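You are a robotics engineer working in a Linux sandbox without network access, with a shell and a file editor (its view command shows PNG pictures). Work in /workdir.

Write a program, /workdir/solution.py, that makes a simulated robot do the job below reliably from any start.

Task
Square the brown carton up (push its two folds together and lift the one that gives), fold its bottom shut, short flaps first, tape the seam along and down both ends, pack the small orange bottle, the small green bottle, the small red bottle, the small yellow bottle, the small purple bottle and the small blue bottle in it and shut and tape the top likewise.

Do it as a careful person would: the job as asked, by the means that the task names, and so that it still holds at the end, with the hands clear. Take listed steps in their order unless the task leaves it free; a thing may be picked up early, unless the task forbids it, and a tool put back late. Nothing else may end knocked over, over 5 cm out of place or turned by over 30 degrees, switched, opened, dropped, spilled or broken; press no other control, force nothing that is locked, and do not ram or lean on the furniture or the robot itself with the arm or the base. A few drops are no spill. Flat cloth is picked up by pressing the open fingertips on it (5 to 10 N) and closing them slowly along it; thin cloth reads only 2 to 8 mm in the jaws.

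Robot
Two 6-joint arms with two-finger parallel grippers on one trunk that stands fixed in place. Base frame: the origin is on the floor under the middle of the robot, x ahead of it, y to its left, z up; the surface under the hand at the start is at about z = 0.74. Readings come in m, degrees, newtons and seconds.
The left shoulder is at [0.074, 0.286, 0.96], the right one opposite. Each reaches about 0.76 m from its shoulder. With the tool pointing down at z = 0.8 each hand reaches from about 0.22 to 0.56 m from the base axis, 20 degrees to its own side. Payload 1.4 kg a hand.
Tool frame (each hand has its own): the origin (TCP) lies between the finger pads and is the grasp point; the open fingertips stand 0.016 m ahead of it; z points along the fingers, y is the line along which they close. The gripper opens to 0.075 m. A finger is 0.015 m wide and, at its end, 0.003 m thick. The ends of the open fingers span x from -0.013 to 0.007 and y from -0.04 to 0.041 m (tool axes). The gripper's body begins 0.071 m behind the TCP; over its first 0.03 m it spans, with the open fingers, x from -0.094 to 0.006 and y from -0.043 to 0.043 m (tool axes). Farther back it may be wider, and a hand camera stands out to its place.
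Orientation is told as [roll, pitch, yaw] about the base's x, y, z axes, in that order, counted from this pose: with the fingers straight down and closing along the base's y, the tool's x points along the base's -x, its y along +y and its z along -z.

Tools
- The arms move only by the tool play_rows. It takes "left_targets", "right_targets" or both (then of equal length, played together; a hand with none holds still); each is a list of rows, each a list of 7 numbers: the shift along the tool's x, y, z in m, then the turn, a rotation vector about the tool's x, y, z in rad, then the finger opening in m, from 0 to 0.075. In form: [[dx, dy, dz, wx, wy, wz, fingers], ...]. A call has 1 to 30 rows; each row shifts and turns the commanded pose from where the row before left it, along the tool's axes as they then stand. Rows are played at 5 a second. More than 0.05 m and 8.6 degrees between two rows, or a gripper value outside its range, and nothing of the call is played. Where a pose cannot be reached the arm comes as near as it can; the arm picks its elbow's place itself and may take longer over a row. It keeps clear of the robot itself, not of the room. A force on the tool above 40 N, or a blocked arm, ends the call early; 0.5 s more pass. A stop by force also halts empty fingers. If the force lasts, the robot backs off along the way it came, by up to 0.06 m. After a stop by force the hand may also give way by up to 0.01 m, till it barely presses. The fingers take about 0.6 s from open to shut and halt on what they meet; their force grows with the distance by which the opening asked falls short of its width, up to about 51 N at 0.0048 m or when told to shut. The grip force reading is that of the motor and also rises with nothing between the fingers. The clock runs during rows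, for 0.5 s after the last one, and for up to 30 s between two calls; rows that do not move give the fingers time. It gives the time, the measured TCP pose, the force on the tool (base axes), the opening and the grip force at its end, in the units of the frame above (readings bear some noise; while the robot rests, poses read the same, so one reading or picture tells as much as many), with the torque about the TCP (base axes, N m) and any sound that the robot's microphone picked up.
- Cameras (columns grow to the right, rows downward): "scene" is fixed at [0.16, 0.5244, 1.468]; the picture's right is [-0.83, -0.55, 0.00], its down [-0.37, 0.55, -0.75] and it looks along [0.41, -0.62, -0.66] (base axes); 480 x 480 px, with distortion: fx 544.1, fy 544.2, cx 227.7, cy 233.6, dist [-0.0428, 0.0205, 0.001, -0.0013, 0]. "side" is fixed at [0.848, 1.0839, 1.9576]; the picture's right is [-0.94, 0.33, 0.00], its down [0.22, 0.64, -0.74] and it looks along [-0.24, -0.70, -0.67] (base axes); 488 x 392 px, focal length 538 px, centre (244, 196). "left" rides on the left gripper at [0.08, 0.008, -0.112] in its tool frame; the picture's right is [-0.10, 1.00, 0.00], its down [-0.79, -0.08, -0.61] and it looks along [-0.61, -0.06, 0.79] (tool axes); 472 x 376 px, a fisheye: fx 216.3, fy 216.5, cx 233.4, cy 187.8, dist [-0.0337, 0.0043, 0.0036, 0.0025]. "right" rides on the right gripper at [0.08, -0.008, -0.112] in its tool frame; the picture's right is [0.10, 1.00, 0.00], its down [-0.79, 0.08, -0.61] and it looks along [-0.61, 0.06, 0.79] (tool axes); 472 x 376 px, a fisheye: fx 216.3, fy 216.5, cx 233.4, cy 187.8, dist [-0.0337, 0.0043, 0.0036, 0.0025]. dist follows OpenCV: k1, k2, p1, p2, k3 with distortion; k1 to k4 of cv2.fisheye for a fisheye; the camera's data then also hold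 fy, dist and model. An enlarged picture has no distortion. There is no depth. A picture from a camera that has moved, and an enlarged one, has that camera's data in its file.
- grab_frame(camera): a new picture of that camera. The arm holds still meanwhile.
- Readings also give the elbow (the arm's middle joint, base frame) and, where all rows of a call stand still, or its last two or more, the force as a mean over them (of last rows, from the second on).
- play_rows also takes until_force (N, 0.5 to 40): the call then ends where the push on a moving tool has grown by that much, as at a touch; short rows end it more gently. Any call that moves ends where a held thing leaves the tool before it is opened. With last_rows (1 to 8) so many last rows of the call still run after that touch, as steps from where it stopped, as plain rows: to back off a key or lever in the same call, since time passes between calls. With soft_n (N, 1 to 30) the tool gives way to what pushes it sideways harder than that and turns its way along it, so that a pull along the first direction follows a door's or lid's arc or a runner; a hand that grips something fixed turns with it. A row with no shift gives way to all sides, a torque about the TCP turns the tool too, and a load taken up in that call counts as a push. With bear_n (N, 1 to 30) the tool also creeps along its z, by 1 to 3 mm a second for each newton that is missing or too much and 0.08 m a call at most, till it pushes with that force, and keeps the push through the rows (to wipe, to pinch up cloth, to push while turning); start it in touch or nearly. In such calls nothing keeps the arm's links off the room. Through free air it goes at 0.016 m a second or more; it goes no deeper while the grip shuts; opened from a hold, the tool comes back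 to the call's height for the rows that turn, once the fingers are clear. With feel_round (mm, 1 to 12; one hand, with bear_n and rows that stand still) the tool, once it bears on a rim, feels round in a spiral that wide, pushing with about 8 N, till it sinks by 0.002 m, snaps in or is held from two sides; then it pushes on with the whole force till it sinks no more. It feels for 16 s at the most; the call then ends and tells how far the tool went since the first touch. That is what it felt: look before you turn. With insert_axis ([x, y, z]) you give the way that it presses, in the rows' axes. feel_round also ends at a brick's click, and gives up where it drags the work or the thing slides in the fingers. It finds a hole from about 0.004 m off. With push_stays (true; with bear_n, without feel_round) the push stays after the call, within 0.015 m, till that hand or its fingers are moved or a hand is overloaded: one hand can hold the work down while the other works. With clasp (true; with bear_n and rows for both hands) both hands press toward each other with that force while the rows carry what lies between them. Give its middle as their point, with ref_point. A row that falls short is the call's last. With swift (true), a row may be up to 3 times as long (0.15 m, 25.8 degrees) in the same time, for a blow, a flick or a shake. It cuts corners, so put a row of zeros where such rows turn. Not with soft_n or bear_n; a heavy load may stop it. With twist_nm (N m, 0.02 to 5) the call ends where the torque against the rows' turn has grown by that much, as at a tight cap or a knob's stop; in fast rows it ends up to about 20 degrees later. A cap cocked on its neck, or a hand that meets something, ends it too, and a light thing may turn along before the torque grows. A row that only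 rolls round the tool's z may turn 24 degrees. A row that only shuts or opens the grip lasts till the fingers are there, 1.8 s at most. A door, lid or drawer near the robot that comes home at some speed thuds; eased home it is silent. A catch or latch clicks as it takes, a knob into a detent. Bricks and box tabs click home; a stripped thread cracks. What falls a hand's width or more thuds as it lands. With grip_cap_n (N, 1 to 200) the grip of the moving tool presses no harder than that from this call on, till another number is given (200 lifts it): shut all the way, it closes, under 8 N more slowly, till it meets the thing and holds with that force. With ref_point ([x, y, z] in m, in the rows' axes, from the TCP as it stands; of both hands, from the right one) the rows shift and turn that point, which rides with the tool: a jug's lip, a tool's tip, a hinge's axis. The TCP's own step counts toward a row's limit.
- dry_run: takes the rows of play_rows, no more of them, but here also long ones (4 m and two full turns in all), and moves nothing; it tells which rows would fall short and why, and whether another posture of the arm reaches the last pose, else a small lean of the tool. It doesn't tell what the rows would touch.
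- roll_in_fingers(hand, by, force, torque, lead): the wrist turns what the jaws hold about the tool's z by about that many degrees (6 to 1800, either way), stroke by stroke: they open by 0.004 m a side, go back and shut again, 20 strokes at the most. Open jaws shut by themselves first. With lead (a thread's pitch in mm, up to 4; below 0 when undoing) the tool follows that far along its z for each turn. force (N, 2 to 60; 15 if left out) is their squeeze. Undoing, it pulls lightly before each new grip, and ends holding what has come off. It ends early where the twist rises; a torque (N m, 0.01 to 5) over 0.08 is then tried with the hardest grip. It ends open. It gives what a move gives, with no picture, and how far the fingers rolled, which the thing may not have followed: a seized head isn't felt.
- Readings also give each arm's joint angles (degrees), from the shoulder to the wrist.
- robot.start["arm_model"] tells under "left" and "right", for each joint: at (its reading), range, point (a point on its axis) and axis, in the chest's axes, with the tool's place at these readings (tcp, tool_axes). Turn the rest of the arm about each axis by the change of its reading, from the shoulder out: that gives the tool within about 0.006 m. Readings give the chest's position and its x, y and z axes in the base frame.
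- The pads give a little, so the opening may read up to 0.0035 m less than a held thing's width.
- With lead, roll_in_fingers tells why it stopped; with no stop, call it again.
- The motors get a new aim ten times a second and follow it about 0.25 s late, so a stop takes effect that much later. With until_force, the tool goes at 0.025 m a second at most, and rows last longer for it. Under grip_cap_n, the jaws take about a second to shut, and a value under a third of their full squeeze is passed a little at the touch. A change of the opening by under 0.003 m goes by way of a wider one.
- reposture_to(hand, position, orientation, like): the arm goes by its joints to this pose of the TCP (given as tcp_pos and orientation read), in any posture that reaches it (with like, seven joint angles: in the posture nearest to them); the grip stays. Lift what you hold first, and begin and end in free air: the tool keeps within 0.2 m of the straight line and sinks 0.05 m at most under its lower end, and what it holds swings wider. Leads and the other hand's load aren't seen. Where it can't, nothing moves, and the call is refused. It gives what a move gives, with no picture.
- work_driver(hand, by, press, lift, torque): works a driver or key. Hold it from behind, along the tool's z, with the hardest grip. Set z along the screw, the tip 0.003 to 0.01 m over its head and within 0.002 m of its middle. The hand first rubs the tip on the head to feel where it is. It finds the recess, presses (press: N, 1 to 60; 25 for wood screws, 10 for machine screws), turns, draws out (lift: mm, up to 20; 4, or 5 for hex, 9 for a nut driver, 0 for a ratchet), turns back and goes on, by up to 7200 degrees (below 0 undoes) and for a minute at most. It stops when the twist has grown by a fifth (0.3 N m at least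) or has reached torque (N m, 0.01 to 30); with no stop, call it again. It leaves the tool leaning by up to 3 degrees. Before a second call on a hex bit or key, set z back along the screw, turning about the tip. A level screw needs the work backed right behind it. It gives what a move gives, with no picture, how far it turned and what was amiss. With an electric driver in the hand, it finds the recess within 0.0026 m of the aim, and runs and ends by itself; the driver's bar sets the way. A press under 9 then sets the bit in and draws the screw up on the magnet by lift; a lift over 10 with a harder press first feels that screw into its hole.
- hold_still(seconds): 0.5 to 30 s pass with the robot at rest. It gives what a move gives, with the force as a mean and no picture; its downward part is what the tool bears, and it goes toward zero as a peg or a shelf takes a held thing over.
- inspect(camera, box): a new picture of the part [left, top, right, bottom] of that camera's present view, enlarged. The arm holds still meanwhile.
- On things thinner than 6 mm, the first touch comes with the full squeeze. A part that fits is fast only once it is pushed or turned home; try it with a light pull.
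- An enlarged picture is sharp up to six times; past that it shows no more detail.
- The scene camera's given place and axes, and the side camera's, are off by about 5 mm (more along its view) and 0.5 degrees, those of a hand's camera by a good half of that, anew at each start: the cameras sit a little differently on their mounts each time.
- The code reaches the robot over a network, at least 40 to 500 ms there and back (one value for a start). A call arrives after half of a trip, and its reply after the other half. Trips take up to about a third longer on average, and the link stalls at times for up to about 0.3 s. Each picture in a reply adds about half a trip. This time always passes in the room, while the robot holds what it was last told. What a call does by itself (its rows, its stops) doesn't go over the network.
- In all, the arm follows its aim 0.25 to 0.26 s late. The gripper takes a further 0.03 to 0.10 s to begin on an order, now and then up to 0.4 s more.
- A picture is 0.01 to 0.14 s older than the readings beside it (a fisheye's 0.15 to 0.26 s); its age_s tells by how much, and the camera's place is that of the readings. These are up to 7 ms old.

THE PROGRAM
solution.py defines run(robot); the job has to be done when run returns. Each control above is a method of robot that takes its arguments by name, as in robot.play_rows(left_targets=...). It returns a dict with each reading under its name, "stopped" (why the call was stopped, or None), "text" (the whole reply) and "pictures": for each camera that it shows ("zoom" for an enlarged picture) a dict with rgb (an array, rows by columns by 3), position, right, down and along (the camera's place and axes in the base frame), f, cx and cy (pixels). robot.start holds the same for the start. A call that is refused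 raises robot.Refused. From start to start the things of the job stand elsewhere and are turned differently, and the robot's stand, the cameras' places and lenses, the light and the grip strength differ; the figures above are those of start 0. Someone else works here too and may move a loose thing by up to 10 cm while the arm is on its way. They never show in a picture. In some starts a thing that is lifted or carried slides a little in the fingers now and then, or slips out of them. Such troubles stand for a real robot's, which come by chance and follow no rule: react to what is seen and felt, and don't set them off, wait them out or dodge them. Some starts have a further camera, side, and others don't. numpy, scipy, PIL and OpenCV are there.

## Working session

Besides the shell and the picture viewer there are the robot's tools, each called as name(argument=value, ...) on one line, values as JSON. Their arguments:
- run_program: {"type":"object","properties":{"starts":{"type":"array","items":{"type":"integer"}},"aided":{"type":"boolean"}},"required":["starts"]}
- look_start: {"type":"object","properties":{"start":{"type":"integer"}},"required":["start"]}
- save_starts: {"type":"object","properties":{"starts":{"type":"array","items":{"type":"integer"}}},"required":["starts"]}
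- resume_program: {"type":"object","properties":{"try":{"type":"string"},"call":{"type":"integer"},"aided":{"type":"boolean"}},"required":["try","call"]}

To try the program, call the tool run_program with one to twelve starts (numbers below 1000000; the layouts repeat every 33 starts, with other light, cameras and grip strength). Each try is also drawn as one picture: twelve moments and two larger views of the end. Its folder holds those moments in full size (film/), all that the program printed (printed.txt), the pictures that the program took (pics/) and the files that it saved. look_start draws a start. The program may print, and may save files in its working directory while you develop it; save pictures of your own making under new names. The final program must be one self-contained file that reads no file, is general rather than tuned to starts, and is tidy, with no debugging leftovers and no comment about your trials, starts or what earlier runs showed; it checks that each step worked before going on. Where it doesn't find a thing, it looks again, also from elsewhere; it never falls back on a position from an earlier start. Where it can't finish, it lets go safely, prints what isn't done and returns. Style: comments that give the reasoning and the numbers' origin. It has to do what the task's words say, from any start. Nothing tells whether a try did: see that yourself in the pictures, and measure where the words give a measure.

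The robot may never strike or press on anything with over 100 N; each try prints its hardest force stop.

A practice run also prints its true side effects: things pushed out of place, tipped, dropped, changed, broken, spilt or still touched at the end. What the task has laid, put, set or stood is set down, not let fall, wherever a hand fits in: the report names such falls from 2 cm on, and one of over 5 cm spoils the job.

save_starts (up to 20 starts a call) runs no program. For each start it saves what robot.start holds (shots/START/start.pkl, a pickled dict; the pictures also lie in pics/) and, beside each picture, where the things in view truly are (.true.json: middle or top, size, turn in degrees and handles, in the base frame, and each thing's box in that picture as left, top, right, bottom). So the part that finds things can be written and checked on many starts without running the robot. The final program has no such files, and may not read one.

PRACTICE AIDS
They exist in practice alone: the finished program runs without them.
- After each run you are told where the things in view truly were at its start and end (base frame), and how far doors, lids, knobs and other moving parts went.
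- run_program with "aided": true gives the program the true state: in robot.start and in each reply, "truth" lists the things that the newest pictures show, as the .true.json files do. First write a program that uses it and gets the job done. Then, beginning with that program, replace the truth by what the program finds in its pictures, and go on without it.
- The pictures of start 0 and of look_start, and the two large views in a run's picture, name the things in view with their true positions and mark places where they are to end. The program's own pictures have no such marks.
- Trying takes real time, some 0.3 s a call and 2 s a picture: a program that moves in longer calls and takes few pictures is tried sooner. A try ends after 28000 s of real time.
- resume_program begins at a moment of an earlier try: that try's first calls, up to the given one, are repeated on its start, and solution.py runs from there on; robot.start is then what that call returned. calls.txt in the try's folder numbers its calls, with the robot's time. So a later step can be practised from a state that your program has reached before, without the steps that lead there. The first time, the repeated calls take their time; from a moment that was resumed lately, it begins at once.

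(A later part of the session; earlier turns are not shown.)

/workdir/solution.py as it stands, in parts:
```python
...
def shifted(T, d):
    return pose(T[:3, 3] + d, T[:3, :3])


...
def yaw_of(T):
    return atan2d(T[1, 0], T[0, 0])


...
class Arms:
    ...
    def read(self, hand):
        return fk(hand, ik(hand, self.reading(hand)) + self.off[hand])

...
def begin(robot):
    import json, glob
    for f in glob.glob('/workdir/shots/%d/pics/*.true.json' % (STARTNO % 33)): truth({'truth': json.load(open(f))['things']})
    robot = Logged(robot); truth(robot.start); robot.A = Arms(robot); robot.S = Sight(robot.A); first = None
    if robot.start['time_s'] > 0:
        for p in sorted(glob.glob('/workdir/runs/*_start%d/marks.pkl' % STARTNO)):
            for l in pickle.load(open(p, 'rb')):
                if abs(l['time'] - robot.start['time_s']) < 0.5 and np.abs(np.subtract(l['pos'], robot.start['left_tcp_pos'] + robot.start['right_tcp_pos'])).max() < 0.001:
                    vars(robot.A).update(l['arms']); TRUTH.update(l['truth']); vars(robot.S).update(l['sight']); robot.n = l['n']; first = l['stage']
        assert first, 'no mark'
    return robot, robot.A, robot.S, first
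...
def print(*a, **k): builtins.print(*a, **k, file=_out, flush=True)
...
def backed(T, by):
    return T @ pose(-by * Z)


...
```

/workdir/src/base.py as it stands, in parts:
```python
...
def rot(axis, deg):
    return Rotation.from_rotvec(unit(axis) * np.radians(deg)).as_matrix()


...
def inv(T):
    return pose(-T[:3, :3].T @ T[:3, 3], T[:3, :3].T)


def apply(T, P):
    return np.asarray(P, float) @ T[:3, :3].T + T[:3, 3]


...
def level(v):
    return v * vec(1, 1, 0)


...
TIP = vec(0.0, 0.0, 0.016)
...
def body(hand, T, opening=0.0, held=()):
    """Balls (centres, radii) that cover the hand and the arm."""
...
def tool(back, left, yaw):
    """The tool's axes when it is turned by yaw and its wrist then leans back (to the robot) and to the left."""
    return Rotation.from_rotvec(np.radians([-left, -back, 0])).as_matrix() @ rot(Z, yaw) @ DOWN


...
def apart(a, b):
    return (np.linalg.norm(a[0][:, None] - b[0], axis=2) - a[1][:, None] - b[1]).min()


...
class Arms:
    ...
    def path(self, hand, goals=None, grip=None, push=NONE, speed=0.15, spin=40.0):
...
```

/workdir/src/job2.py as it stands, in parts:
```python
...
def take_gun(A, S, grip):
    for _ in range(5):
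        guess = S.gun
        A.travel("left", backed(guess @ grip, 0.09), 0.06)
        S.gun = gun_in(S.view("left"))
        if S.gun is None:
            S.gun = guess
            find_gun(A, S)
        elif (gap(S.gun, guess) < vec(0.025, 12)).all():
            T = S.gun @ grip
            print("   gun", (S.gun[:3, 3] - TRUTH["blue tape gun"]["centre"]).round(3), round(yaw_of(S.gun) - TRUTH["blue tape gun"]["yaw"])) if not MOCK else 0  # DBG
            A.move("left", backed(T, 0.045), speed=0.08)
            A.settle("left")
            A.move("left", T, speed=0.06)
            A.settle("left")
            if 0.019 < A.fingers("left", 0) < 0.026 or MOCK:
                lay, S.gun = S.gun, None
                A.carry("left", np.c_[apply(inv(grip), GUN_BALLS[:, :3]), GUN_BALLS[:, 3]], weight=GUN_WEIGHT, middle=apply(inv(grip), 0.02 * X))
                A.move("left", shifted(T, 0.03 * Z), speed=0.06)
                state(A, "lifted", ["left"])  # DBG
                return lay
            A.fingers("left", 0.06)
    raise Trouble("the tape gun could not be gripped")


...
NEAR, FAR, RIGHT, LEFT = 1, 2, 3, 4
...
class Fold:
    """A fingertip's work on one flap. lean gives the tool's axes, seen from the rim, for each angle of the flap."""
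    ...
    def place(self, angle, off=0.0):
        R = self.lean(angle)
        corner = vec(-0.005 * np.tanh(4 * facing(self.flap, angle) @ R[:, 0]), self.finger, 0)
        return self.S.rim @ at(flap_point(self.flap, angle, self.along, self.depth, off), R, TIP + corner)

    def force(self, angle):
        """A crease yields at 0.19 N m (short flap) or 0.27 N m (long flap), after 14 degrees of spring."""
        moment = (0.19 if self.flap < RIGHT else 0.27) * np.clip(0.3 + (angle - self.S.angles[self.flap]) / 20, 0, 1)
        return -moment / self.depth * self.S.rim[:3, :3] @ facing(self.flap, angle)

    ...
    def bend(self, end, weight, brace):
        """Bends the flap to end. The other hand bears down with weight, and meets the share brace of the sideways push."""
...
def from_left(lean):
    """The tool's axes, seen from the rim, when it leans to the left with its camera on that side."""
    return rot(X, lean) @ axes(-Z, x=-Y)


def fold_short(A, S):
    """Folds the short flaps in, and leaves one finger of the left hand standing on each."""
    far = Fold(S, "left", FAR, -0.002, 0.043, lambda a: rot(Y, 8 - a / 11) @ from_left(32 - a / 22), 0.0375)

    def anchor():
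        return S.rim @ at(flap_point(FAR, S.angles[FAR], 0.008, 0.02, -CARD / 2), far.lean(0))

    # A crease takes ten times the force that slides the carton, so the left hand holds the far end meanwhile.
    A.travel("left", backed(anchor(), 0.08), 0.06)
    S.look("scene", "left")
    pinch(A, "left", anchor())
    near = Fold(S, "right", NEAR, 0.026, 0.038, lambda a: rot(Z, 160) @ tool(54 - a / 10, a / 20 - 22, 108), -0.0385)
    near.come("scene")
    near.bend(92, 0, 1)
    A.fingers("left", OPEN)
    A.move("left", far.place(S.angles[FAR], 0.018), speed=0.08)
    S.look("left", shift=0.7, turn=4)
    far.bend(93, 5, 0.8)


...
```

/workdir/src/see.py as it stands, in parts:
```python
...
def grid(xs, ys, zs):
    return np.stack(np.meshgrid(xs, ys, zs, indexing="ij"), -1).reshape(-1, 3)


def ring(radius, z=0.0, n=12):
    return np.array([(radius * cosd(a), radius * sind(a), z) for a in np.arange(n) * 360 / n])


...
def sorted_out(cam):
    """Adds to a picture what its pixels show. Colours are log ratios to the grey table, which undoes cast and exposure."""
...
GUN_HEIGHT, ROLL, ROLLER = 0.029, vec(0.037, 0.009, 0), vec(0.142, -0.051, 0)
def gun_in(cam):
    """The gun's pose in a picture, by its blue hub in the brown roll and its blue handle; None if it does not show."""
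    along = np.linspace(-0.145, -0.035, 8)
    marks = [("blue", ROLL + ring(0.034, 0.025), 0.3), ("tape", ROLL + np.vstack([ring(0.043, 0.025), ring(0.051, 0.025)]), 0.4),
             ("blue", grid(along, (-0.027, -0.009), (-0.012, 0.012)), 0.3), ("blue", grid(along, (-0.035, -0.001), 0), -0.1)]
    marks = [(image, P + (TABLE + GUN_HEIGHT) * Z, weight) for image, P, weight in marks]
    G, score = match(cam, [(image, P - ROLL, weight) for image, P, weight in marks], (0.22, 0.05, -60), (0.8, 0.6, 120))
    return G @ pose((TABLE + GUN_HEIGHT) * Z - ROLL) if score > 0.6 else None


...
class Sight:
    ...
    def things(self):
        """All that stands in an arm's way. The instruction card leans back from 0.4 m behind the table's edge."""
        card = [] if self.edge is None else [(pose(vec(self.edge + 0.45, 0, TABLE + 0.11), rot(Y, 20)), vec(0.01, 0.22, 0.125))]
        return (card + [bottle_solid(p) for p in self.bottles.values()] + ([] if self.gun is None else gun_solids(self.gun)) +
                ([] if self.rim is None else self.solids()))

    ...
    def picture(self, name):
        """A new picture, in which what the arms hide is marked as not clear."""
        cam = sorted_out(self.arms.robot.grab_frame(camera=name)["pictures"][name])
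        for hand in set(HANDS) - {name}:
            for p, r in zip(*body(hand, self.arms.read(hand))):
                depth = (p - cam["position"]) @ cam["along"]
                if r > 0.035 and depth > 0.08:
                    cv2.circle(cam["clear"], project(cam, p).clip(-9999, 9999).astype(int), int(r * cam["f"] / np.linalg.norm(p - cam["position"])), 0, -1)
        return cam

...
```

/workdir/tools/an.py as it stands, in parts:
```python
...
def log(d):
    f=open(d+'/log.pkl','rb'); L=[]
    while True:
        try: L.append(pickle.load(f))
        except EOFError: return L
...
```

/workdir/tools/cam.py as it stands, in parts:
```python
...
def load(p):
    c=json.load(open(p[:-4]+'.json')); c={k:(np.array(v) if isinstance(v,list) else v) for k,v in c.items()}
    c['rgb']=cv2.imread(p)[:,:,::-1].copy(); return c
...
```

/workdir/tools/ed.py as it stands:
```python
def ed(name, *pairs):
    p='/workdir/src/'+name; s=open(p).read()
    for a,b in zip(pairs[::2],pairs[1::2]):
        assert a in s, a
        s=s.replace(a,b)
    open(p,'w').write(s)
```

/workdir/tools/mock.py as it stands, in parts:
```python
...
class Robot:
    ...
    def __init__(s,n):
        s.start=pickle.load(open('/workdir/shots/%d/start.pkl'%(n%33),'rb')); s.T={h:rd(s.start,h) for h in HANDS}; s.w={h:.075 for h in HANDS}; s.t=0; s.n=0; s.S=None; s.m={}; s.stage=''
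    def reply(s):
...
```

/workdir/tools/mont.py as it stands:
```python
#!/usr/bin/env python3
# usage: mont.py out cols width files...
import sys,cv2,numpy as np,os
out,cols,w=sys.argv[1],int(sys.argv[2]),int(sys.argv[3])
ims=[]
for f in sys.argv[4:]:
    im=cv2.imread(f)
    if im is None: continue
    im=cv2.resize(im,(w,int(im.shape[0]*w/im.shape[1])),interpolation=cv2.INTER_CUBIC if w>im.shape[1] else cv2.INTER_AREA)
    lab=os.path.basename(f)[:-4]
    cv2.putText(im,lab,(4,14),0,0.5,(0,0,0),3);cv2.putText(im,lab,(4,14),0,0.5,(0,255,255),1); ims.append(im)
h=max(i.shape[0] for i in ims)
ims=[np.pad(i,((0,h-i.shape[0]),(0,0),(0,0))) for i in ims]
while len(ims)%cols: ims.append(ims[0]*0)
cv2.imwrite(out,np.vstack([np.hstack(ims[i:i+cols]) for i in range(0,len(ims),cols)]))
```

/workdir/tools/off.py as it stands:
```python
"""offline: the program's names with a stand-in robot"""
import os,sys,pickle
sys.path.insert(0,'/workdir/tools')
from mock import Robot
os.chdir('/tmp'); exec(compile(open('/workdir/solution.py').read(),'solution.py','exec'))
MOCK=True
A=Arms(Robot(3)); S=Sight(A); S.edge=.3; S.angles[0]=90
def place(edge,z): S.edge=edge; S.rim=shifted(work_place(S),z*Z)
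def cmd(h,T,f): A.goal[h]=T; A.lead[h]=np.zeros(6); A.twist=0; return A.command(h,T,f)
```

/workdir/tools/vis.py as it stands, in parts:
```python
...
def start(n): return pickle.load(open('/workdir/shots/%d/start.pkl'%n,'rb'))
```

View /workdir/v/a.png

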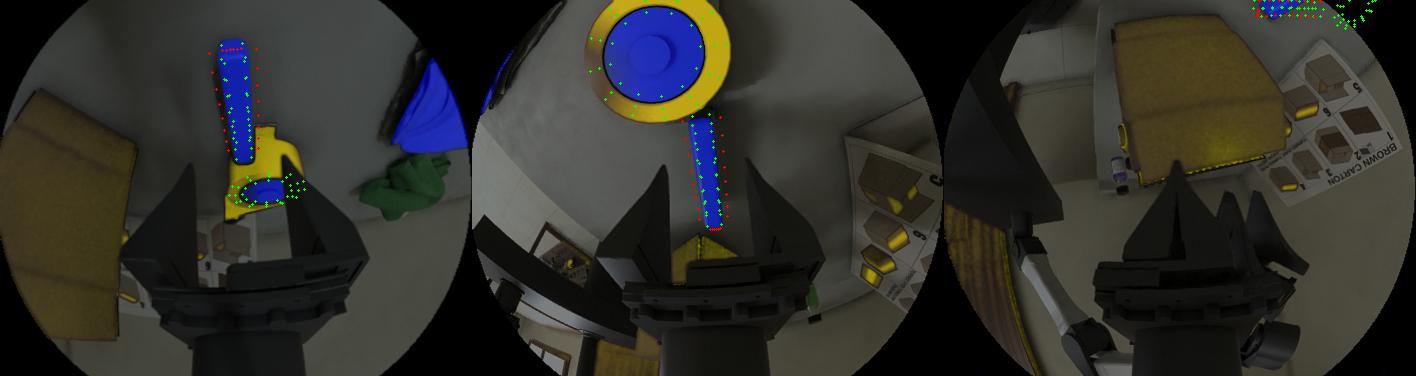

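```bash
cd /workdir/tools; python3 - <<'E'
from ed import ed
ed('see.py','''    along = np.linspace(-0.145, -0.035, 8)
    marks = [("blue", ROLL + ring(0.034, 0.025), 0.3), ("tape", ROLL + np.vstack([ring(0.043, 0.025), ring(0.051, 0.025)]), 0.4),
             ("blue", grid(along, (-0.027, -0.009), (-0.012, 0.012)), 0.3), ("blue", grid(along, (-0.035, -0.001), 0), -0.1)]
''','''    along = np.linspace(-0.151, -0.028, 8)
    marks = [("blue", ROLL + np.vstack([ring(0.033, 0.025), ring(0.015, 0.025, 6)]), 0.2),
             ("tape", ROLL + np.vstack([ring(0.043, 0.025), ring(0.051, 0.025), ring(0.051, 0.01)]), 0.45),
             ("blue", grid(along, (-0.026, -0.01), (-0.012, 0.012)), 0.45), ("blue", grid(along, (-0.04, 0.004), 0), -0.3)]
''','if score > 0.6 else None','if score > 0.6 else None  # SCORE')
ed('job2.py','backed(guess @ grip, 0.09)','shifted(guess @ grip, 0.1 * Z)')
E
./dev 10; cat > h.py <<'E'
src=open('/workdir/tools/off.py').read().replace(".read(),'solution.py'",".read().replace(' if score > 0.6 else None  # SCORE',', score'),'solution.py'")
exec(src)
from cam import load
from an import things
for f in ('045_start2/pics/199_left.png','037_start26/pics/224_left.png'):
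    G,s=gun_in(sorted_out(load('/workdir/runs/'+f))); print(G[:3,3],yaw_of(G),s)
o=[]
for n in range(33):
    st=pickle.load(open('/workdir/shots/%d/start.pkl'%n,'rb')); t=things(n).get('blue tape gun',dict(centre=[0.537,0.359,0.769],yaw=13))
    for c in ('scene','left'):
        G,s=gun_in(sorted_out(st['pictures'][c])); e=np.linalg.norm(G[:3,3]-t['centre'])*1000
        if s>.45: o.append('%d%s %.2f %.0f/%.0f'%(n,c[0],s,e,yaw_of(G)-t['yaw']))
print('; '.join(o))
E
python3 h.py; sed -i 's/  # SCORE//' ../src/see.py; ./dev 10
```

```text
[0.4909 0.2707 0.769 ] -4.899978996033513 0.6988274276256561
[0.5794 0.3349 0.769 ] 63.76486410950003 0.8801564484834672
0s 0.91 19/-10; 0l 0.54 48/-13; 1s 0.78 107/-14; 1l 0.62 122/-19; 2s 0.86 103/-17; 2l 0.57 107/-18; 3s 0.95 8/1; 3l 0.56 2/-2; 4s 0.94 27/-20; 4l 0.52 55/-28; 5s 0.89 6/1; 6s 0.86 117/-11; 6l 0.66 145/-11; 7s 1.00 141/-10; 7l 0.51 137/-9; 8s 0.85 126/8; 8l 0.72 109/7; 9s 0.96 147/-9; 9l 0.58 130/-10; 10s 0.75 8/0; 10l 0.68 29/1; 11s 1.03 75/-4; 11l 0.70 105/-6; 12s 0.97 126/-7; 12l 0.68 139/-9; 13l 0.57 114/-5; 14s 0.75 2/0; 14l 0.95 10/1; 15s 0.84 123/-10; 15l 0.73 107/-8; 16l 0.81 2/1; 17s 0.98 27/-5; 18s 1.04 49/-3; 18l 0.74 52/-4; 19l 0.65 22/-17; 20s 0.88 53/-14; 20l 0.58 73/-20; 21s 0.75 66/-12; 21l 0.55 69/-9; 22l 0.65 95/-7; 23s 0.86 54/3; 23l 0.68 36/4; 24s 0.96 73/-11; 24l 0.59 69/-16; 25s 0.99 57/-3; 25l 0.52 18/-3; 26s 0.73 42/-5; 26l 0.47 63/-6; 27s 0.95 53/-9; 27l 0.59 28/-11; 28s 0.96 89/-13; 29l 0.55 12/1; 30s 0.92 37/-9; 30l 0.47 27/-13; 31s 0.94 75/-7; 31l 0.46 87/-11; 32s 0.92 72/-3; 32l 0.72 61/-5
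```

resume_program(try="044_start2", call=148, aided=true)

```text
start 2: the program ran to its end; ended at 438 s after 46 calls; force stops 0; side effects: order carton left bottom is still touched; order carton right bottom is still touched; order carton front bottom is still touched; picture: runs/046_start2/film.png
truly, at the start (base frame, m): brown carton middle [0.439, 0.024, 0.742], turned -16.0 degrees; small orange bottle middle [0.37, -0.221, 0.793], turned -96.0 degrees; brown carton inside top [0.424, -0.03, 0.798], turned -16.0 degrees; small green bottle middle [0.451, -0.28, 0.793], turned 164.0 degrees; small red bottle middle [0.532, -0.175, 0.793], turned -165.0 degrees; small yellow bottle middle [0.561, -0.367, 0.793], turned 27.0 degrees; small purple bottle middle [0.321, -0.143, 0.793], turned 124.0 degrees; small blue bottle middle [0.359, -0.426, 0.793], turned -112.0 degrees; brown carton left bottom flap middle [0.391, -0.053, 0.748], turned to 0.0 degrees (shut 90.0, open 0.0); brown carton left wall middle [0.415, 0.031, 0.748], turned to 2.0 degrees (shut 90.0, open 0.0); brown carton front bottom flap middle [0.414, -0.063, 0.742], turned to 0.0 degrees (shut 90.0, open 0.0); brown carton left top flap middle [0.44, 0.114, 0.748], turned to 0.0 degrees (shut 90.0, open 0.0); brown carton front top flap middle [0.465, 0.111, 0.742], turned to 0.0 degrees (shut 90.0, open 0.0); brown carton back bottom flap middle [0.52, -0.094, 0.749], turned to 0.0 degrees (shut 90.0, open 0.0); brown carton back wall middle [0.545, -0.007, 0.749], turned to 178.0 degrees (shut 90.0, open 0.0); brown carton back top flap middle [0.57, 0.081, 0.749], turned to 0.0 degrees (shut 90.0, open 0.0)
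truly, at the end (base frame, m): brown carton middle [0.383, 0.082, 0.858], turned -158.0 degrees; small orange bottle middle [0.359, -0.322, 0.793], turned -114.0 degrees; brown carton inside top [0.404, 0.03, 0.915], turned -158.0 degrees; small green bottle middle [0.451, -0.28, 0.793], turned 164.0 degrees; small red bottle middle [0.524, -0.228, 0.793], turned -171.0 degrees; small yellow bottle middle [0.561, -0.367, 0.793], turned 27.0 degrees; small purple bottle middle [0.298, -0.282, 0.793], turned 97.0 degrees; small blue bottle middle [0.359, -0.426, 0.793], turned -112.0 degrees; brown carton right bottom flap middle [0.352, 0.007, 0.914], turned to 96.9 degrees (shut 90.0, open 0.0); brown carton left bottom flap middle [0.458, 0.053, 0.936], turned to 46.8 degrees (shut 90.0, open 0.0); brown carton right wall middle [0.326, -0.002, 0.858], turned to 87.2 degrees (shut 90.0, open 0.0); brown carton front bottom flap middle [0.382, 0.082, 0.949], turned to -0.6 degrees (shut 90.0, open 0.0); brown carton back bottom flap middle [0.422, -0.028, 0.949], turned to -6.4 degrees (shut 90.0, open 0.0); brown carton back wall middle [0.421, -0.025, 0.858], turned to 92.8 degrees (shut 90.0, open 0.0); brown carton left wall middle [0.478, 0.06, 0.858], turned to 87.2 degrees (shut 90.0, open 0.0); brown carton right top flap middle [0.326, -0.002, 0.772], turned to 0.6 degrees (shut 90.0, open 0.0)
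truly, parts that move: brown carton left bottom flap turns from 90 (shut) to 0 (open) degrees: 0 at the start, 0 to 46.8 on the way, 46.8 at the end; brown carton left wall turns from 90 (shut) to 0 (open) degrees: 2 at the start, 2 to 90.7 on the way, 87.2 at the end; brown carton front bottom flap turns from 90 (shut) to 0 (open) degrees: 0 at the start, -0.6 to 0 on the way, -0.6 at the end; brown carton left top flap turns from 90 (shut) to 0 (open) degrees: 0 at the start, -0.1 to 0 on the way, -0.1 at the end; brown carton front top flap turns from 90 (shut) to 0 (open) degrees: 0 at the start, 0 to 1 on the way, 1 at the end; brown carton back bottom flap turns from 90 (shut) to 0 (open) degrees: 0 at the start, -6.4 to 0 on the way, -6.4 at the end; brown carton back wall turns from 90 (shut) to 0 (open) degrees: 178 at the start, 89.3 to 178 on the way, 92.8 at the end; brown carton back top flap turns from 90 (shut) to 0 (open) degrees: 0 at the start, 0 to 2.5 on the way, 2.5 at the end
```

```bash
cd /workdir; tools/o 46 2
```

```text
== 5ready_gun @149 t=350
 gun [-.009 .001 -. ] 0
lifted #156 | l e(-5 1 -5; 0 1 0) F(-.4 -.5 -5.2) w21.8 | C [.377 .084 .858] y-155 t90 bB-6 W91 | G [.485 .269 .792] y-6 t1
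put #161 | l e(0 0 0; 1 0 0) F(.1 -.3 1.0) w59.9 | C [.377 .084 .858] y-155 t90 bB-6 W91
== 6fold_short @163 t=382
 look#166 sl q0.89 K(.398 .028 .920; -155) 90 0 0 -7 -2 err(-3 -5 -1; 0) [ 1. .7 -.7 1. .5 .6]
pinched #169 | l e(1 -2 1; 0 0 0) F(1.1 .7 1.5) w2.6 | C [.383 .087 .859] y-155 t90 bB-6 W90 lB8
 look#172 rs q0.92 K(.404 .031 .920; -155) 90 1 3 -7 -1 err(-3 -4 0; 0) [.6 .2 .3 1.3 1.8 1.6]
ready 1 #173 | l e(2 -2 1; 0 0 0) F(.3 -.1 3.3) w2.6 | r e(-0 0 1; 0 0 0) F(-.8 -1.8 .0) w74.7 | C [.383 .086 .858] y-155 t90 bB-6 W91 lB8
fold 26 #175 | l e(0 -4 1; 0 0 0) F(3.9 .9 3.4) w2.6 | r e(1 2 2; 1 0 0) F(-3.9 -2.8 1.7) w74.7 | C [.383 .086 .858] y-155 t90 bB-6 W91 lB8 rB24
fold 51 #176 | l e(1 -3 1; 0 0 0) F(1.6 1.7 4.0) w2.6 | r e(1 2 1; 1 -1 0) F(-2.5 -1.1 3.2) w74.7 | C [.383 .086 .858] y-155 t90 bB-6 W91 lB8 rB46
fold 76 #177 | l e(2 -2 1; 0 0 0) F(.3 .6 5.0) w2.6 | r e(1 2 1; 1 0 0) F(-.5 -.7 4.3) w75.1 | C [.383 .086 .858] y-155 t90 bB-6 W91 lB8 rB68
fold 92 #178 | l e(2 0 1; 0 -1 0) F(1.2 -.9 4.3) w2.6 | r e(-2 -1 -5; 0 1 1) F(-.1 .2 3.0) w75.1 | C [.383 .086 .858] y-155 t90 bB-6 W90 lB8 rB93
 look#183 l q0.89 K(.402 .032 .920; -156) 90 90 2 -8 0 err(-4 -2 -1; -1) [ .9 .9 -.5 .9 .6 .4]
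ready 2 #185 | l e(0 0 -1; 0 0 0) F(1.5 -.9 .3) w75.1 | r e(-3 -2 -8; -1 1 1) F(.9 .8 3.1) w74.7 | C [.382 .086 .859] y-155 t90 bB-6 W90 rB98
fold 27 #187 | l e(-3 3 -4; 0 1 -1) F(3.5 2.6 -1.2) w75.1 | r e(-2 -1 -8; -1 2 1) F(-4.5 -2.6 3.9) w74.7 | C [.383 .085 .858] y-156 t90 bB-6 W86 lB20 rB98
 parted 188 9
fold 52 #188 | l e(3 5 1; 0 0 0) F(2.1 3.0 3.4) w75.1 | r e(-3 0 -8; -1 2 1) F(-2.4 -2.0 3.2) w74.7 | C [.383 .085 .858] y-157 t90 bB-6 W86 lB33 rB98
 parted 189 16
fold 77 #189 | l e(13 3 7; 0 -3 0) F(1.7 3.0 6.3) w75.1 | r e(-5 -4 -7; -2 3 1) F(-.8 -.7 1.2) w74.7 | C [.382 .082 .858] y-158 t90 bB-6 bT2 W87 lB41 rB97
 parted 190 17
fold 93 #190 | l e(19 2 11; 0 -5 1) F(1.3 2.8 6.0) w75.1 | r e(-6 -4 -6; -3 3 1) F(-2.0 -2.4 2.6) w74.7 | C [.383 .082 .858] y-158 t90 bB-6 bT2 W87 lB47 rB97
TROUBLE TRUE flap 2 at [46.8 96.9]
end #191 | l e(19 2 11; 0 -5 1) F(1.3 2.8 6.0) w75.1 | r e(-6 -4 -6; -3 3 1) F(-2.0 -2.4 2.6) w74.7 | C [.383 .082 .858] y-158 t90 bB-6 bT2 W87 lB47 rB97
```

```bash
cd /workdir; d=runs/046_start2/pics; python3 tools/mont.py v/a.png 3 480 $(ls $d/*zoom.png | tail -2 | head -1) $(ls $d/*left.png | tail -1) $(ls $d/*right.png | tail -1)
```

```text
(no output)
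```

View /workdir/v/a.png

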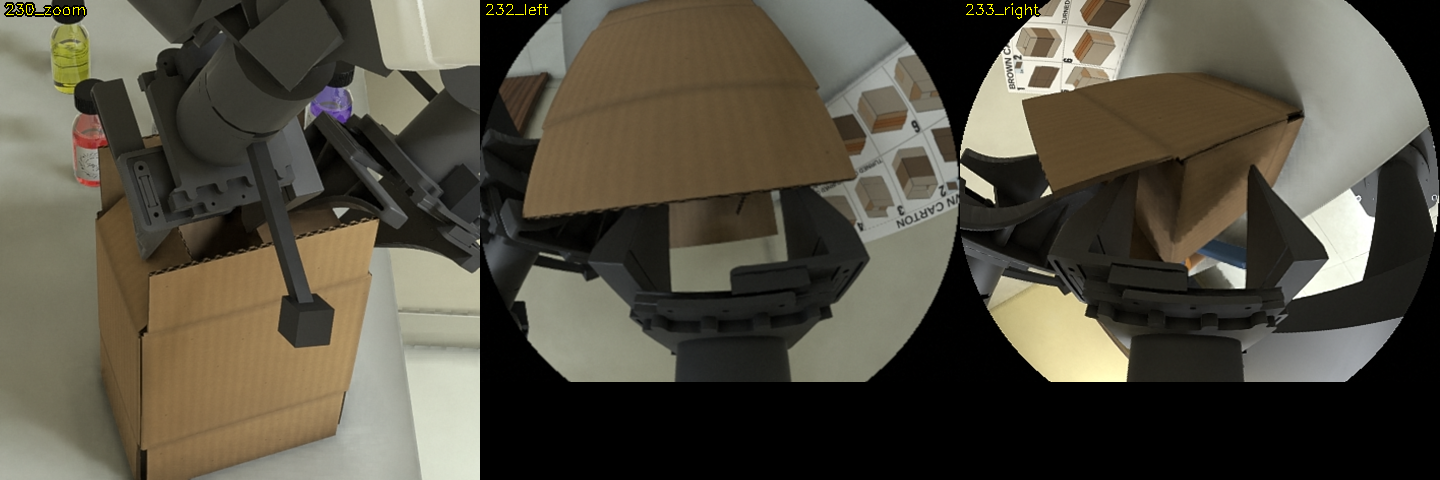

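```bash
cd /workdir/tools; python3 - <<'E'
from ed import ed
ed('job2.py','NEAR, 0.026, 0.038, lambda a: rot(Z, 160) @ tool(54 - a / 10, a / 20 - 22, 108)','NEAR, 0.026, 0.031, lambda a: rot(Z, 160) @ tool(54 - a / 25, a / 30 - 22, 108)',
'FAR, -0.002, 0.043,','FAR, -0.002, 0.041,')
E
./dev 10; cat > h.py <<'E'
exec(open('/workdir/tools/off.py').read())
place(.3,.92)
N=Fold(S,'right',NEAR, 0.026, 0.031, lambda a: rot(Z, 160) @ tool(54 - a / 25, a / 30 - 22, 108),-.0385)
F=Fold(S, "left", FAR, -0.002, 0.041, lambda a: rot(Y, 8 - a / 11) @ from_left(32 - a / 22), 0.0375)
print('lower finger',apply(inv(S.rim)@N.place(92),TIP+.0375*Y))
for a in (30,50,70,85,93):
    print(a,round(1000*apart(body('left',cmd('left',F.place(a),F.force(a)),.075),body('right',cmd('right',N.place(92),-6*Z-.8*level(F.force(a))),.075))),round(1000*apart(body('left',F.place(a),.075),body('right',N.place(92),.075))))
E
python3 h.py
```

```text
lower finger [ 0.0938  0.0223 -0.0623]
30 37 46
50 33 35
70 36 26
85 40 21
93 44 20
```

```bash
cd /workdir/tools; python3 - <<'E'
from ed import ed
ed('job2.py','far.bend(93, 5, 0.8)','far.bend(93, 5.5, 0.8)')
E
./dev 10
```

```text
(no output)
```

resume_program(try="046_start2", call=163, aided=true)

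```text
start 2: the program crashed; ended at 380 s after 0 calls; force stops 0; side effects: none; picture: runs/047_start2/film.png
truly, at the start (base frame, m): brown carton middle [0.439, 0.024, 0.742], turned -16.0 degrees; small orange bottle middle [0.37, -0.221, 0.793], turned -96.0 degrees; brown carton inside top [0.424, -0.03, 0.798], turned -16.0 degrees; small green bottle middle [0.451, -0.28, 0.793], turned 164.0 degrees; small red bottle middle [0.532, -0.175, 0.793], turned -165.0 degrees; small yellow bottle middle [0.561, -0.367, 0.793], turned 27.0 degrees; small purple bottle middle [0.321, -0.143, 0.793], turned 124.0 degrees; small blue bottle middle [0.359, -0.426, 0.793], turned -112.0 degrees; brown carton left bottom flap middle [0.391, -0.053, 0.748], turned to 0.0 degrees (shut 90.0, open 0.0); brown carton left wall middle [0.415, 0.031, 0.748], turned to 2.0 degrees (shut 90.0, open 0.0); brown carton front bottom flap middle [0.414, -0.063, 0.742], turned to 0.0 degrees (shut 90.0, open 0.0); brown carton left top flap middle [0.44, 0.114, 0.748], turned to 0.0 degrees (shut 90.0, open 0.0); brown carton front top flap middle [0.465, 0.111, 0.742], turned to 0.0 degrees (shut 90.0, open 0.0); brown carton back bottom flap middle [0.52, -0.094, 0.749], turned to 0.0 degrees (shut 90.0, open 0.0); brown carton back wall middle [0.545, -0.007, 0.749], turned to 178.0 degrees (shut 90.0, open 0.0); brown carton back top flap middle [0.57, 0.081, 0.749], turned to 0.0 degrees (shut 90.0, open 0.0)
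truly, at the end (base frame, m): brown carton middle [0.377, 0.084, 0.858], turned -155.0 degrees; small orange bottle middle [0.359, -0.322, 0.793], turned -114.0 degrees; brown carton inside top [0.402, 0.032, 0.915], turned -155.0 degrees; small green bottle middle [0.451, -0.28, 0.793], turned 164.0 degrees; small red bottle middle [0.524, -0.228, 0.793], turned -171.0 degrees; small yellow bottle middle [0.561, -0.367, 0.793], turned 27.0 degrees; small purple bottle middle [0.298, -0.282, 0.793], turned 97.0 degrees; small blue bottle middle [0.359, -0.426, 0.793], turned -112.0 degrees; brown carton right bottom flap middle [0.328, -0.002, 0.945], turned to 0.2 degrees (shut 90.0, open 0.0); brown carton back bottom flap middle [0.429, -0.021, 0.949], turned to -6.3 degrees (shut 90.0, open 0.0); brown carton front bottom flap middle [0.377, 0.084, 0.949], turned to -0.4 degrees (shut 90.0, open 0.0); brown carton right wall middle [0.328, -0.002, 0.858], turned to 90.7 degrees (shut 90.0, open 0.0); brown carton back wall middle [0.427, -0.018, 0.858], turned to 89.3 degrees (shut 90.0, open 0.0); brown carton front top flap middle [0.378, 0.083, 0.768], turned to 1.0 degrees (shut 90.0, open 0.0); brown carton left bottom flap middle [0.476, 0.067, 0.945], turned to 0.0 degrees (shut 90.0, open 0.0); blue tape gun middle [0.429, 0.223, 0.769], turned 27.0 degrees
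truly, parts that move: brown carton left bottom flap turns from 90 (shut) to 0 (open) degrees: 0 at the start, 0 to 0 on the way, 0 at the end; brown carton left wall turns from 90 (shut) to 0 (open) degrees: 2 at the start, 2 to 90.7 on the way, 90.7 at the end; brown carton front bottom flap turns from 90 (shut) to 0 (open) degrees: 0 at the start, -0.4 to 0 on the way, -0.4 at the end; brown carton left top flap turns from 90 (shut) to 0 (open) degrees: 0 at the start, 0 to 0 on the way, 0 at the end; brown carton front top flap turns from 90 (shut) to 0 (open) degrees: 0 at the start, 0 to 1 on the way, 1 at the end; brown carton back bottom flap turns from 90 (shut) to 0 (open) degrees: 0 at the start, -6.3 to 0 on the way, -6.3 at the end; brown carton back wall turns from 90 (shut) to 0 (open) degrees: 178 at the start, 89.3 to 178 on the way, 89.3 at the end; brown carton back top flap turns from 90 (shut) to 0 (open) degrees: 0 at the start, 0 to 0 on the way, 0 at the end
Traceback (most recent call last):
  File "solution.py", line 1580, in run
    robot, A, S, first = begin(robot)
                         ~~~~~^^^^^^^
  File "solution.py", line 825, in begin
    assert first, 'no mark'
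           ^^^^^
AssertionError: no mark
```

```bash
cd /workdir; tools/o 47 2
```

```text
(no output)
```

```bash
cd /workdir; sed -n '146,168p' runs/046_start2/calls.txt | cut -c1-150; python3 - <<'E'
import sys; sys.path.insert(0,'tools')
from an import *
for l in log('runs/046_start2')[:17]:
    g=l['truth'].get('blue tape gun'); print(l['n'],l['name'],l['reply'].get('time_s'),l['reply'].get('left_tcp_pos'),l['reply'].get('left_grip_width'),g['centre'],g['yaw'])
E
```

```text
146 346.2 s grab_frame
147 346.9 s grab_frame
148 348.8 s hold_still
149 350.2 s hold_still
150 354.6 s play_rows
151 355.1 s grab_frame
152 358.0 s play_rows
153 360.4 s play_rows
154 361.6 s play_rows
155 363.2 s play_rows
156 365.4 s play_rows
157 371.1 s play_rows
158 372.2 s play_rows
159 374.6 s play_rows
160 375.9 s play_rows
161 377.8 s play_rows
162 380.4 s play_rows
163 381.8 s hold_still
164 389.5 s play_rows
165 390.0 s grab_frame
166 390.7 s grab_frame
167 393.1 s play_rows
168 395.3 s play_rows
149 hold_still 350.2 [0.2901, 0.1972, 1.0236] 0.0396 [0.49, 0.267, 0.769] -5.0
150 play_rows 354.6 [0.4268, 0.2516, 0.8674] 0.0596 [0.49, 0.267, 0.769] -5.0
151 grab_frame None None None [0.49, 0.267, 0.769] -5.0
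152 play_rows 358.0 [0.4026, 0.2604, 0.8101] 0.0596 [0.49, 0.267, 0.769] -5.0
153 play_rows 360.4 [0.4249, 0.2582, 0.7724] 0.0596 [0.49, 0.267, 0.769] -5.0
154 play_rows 361.6 [0.4222, 0.2586, 0.7709] 0.0596 [0.49, 0.267, 0.769] -5.0
155 play_rows 363.2 [0.4204, 0.2581, 0.7699] 0.0218 [0.491, 0.268, 0.769] -6.0
156 play_rows 365.4 [0.4171, 0.2591, 0.7954] 0.0218 [0.485, 0.269, 0.792] -6.0
157 play_rows 371.1 [0.2849, 0.2141, 0.7906] 0.0218 [0.313, 0.28, 0.788] 53.0
158 play_rows 372.2 [0.2888, 0.2141, 0.7933] 0.0218 [0.317, 0.28, 0.792] 53.0
159 play_rows 374.6 [0.2853, 0.2178, 0.769] 0.0218 [0.313, 0.284, 0.769] 54.0
160 play_rows 375.9 [0.2855, 0.2188, 0.769] 0.0218 [0.313, 0.284, 0.769] 54.0
161 play_rows 377.8 [0.2855, 0.2181, 0.7692] 0.0599 [0.313, 0.284, 0.769] 54.0
162 play_rows 380.4 [0.2707, 0.1928, 0.8331] 0.0599 [0.313, 0.284, 0.769] 54.0
163 hold_still 381.8 [0.2711, 0.1921, 0.8343] 0.0599 [0.313, 0.284, 0.769] 54.0
164 play_rows 389.5 [0.4447, 0.1012, 1.0251] 0.0599 [0.313, 0.284, 0.769] 54.0
165 grab_frame None None None [0.313, 0.284, 0.769] 54.0
```

```bash
cd /workdir; ls runs/047_start2; sed -n '146,168p' runs/047_start2/calls.txt | cut -c1-250; cat runs/047_start2/printed.txt | head
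```

```text
calls.txt
film
film.png
log.pkl
out.txt
printed.txt
solution.py
146 346.2 s grab_frame
147 346.9 s grab_frame
148 348.8 s hold_still
149 350.2 s hold_still
150 354.6 s play_rows
151 355.1 s grab_frame
152 358.0 s play_rows
153 360.4 s play_rows
154 361.6 s play_rows
155 363.2 s play_rows
156 365.4 s play_rows
157 369.6 s play_rows
158 370.8 s play_rows
159 373.2 s play_rows
160 374.3 s play_rows
161 375.9 s play_rows
162 378.4 s play_rows
163 379.9 s hold_still
Traceback (most recent call last):
  File "solution.py", line 1580, in run
    robot, A, S, first = begin(robot)
                         ~~~~~^^^^^^^
  File "solution.py", line 825, in begin
    assert first, 'no mark'
```

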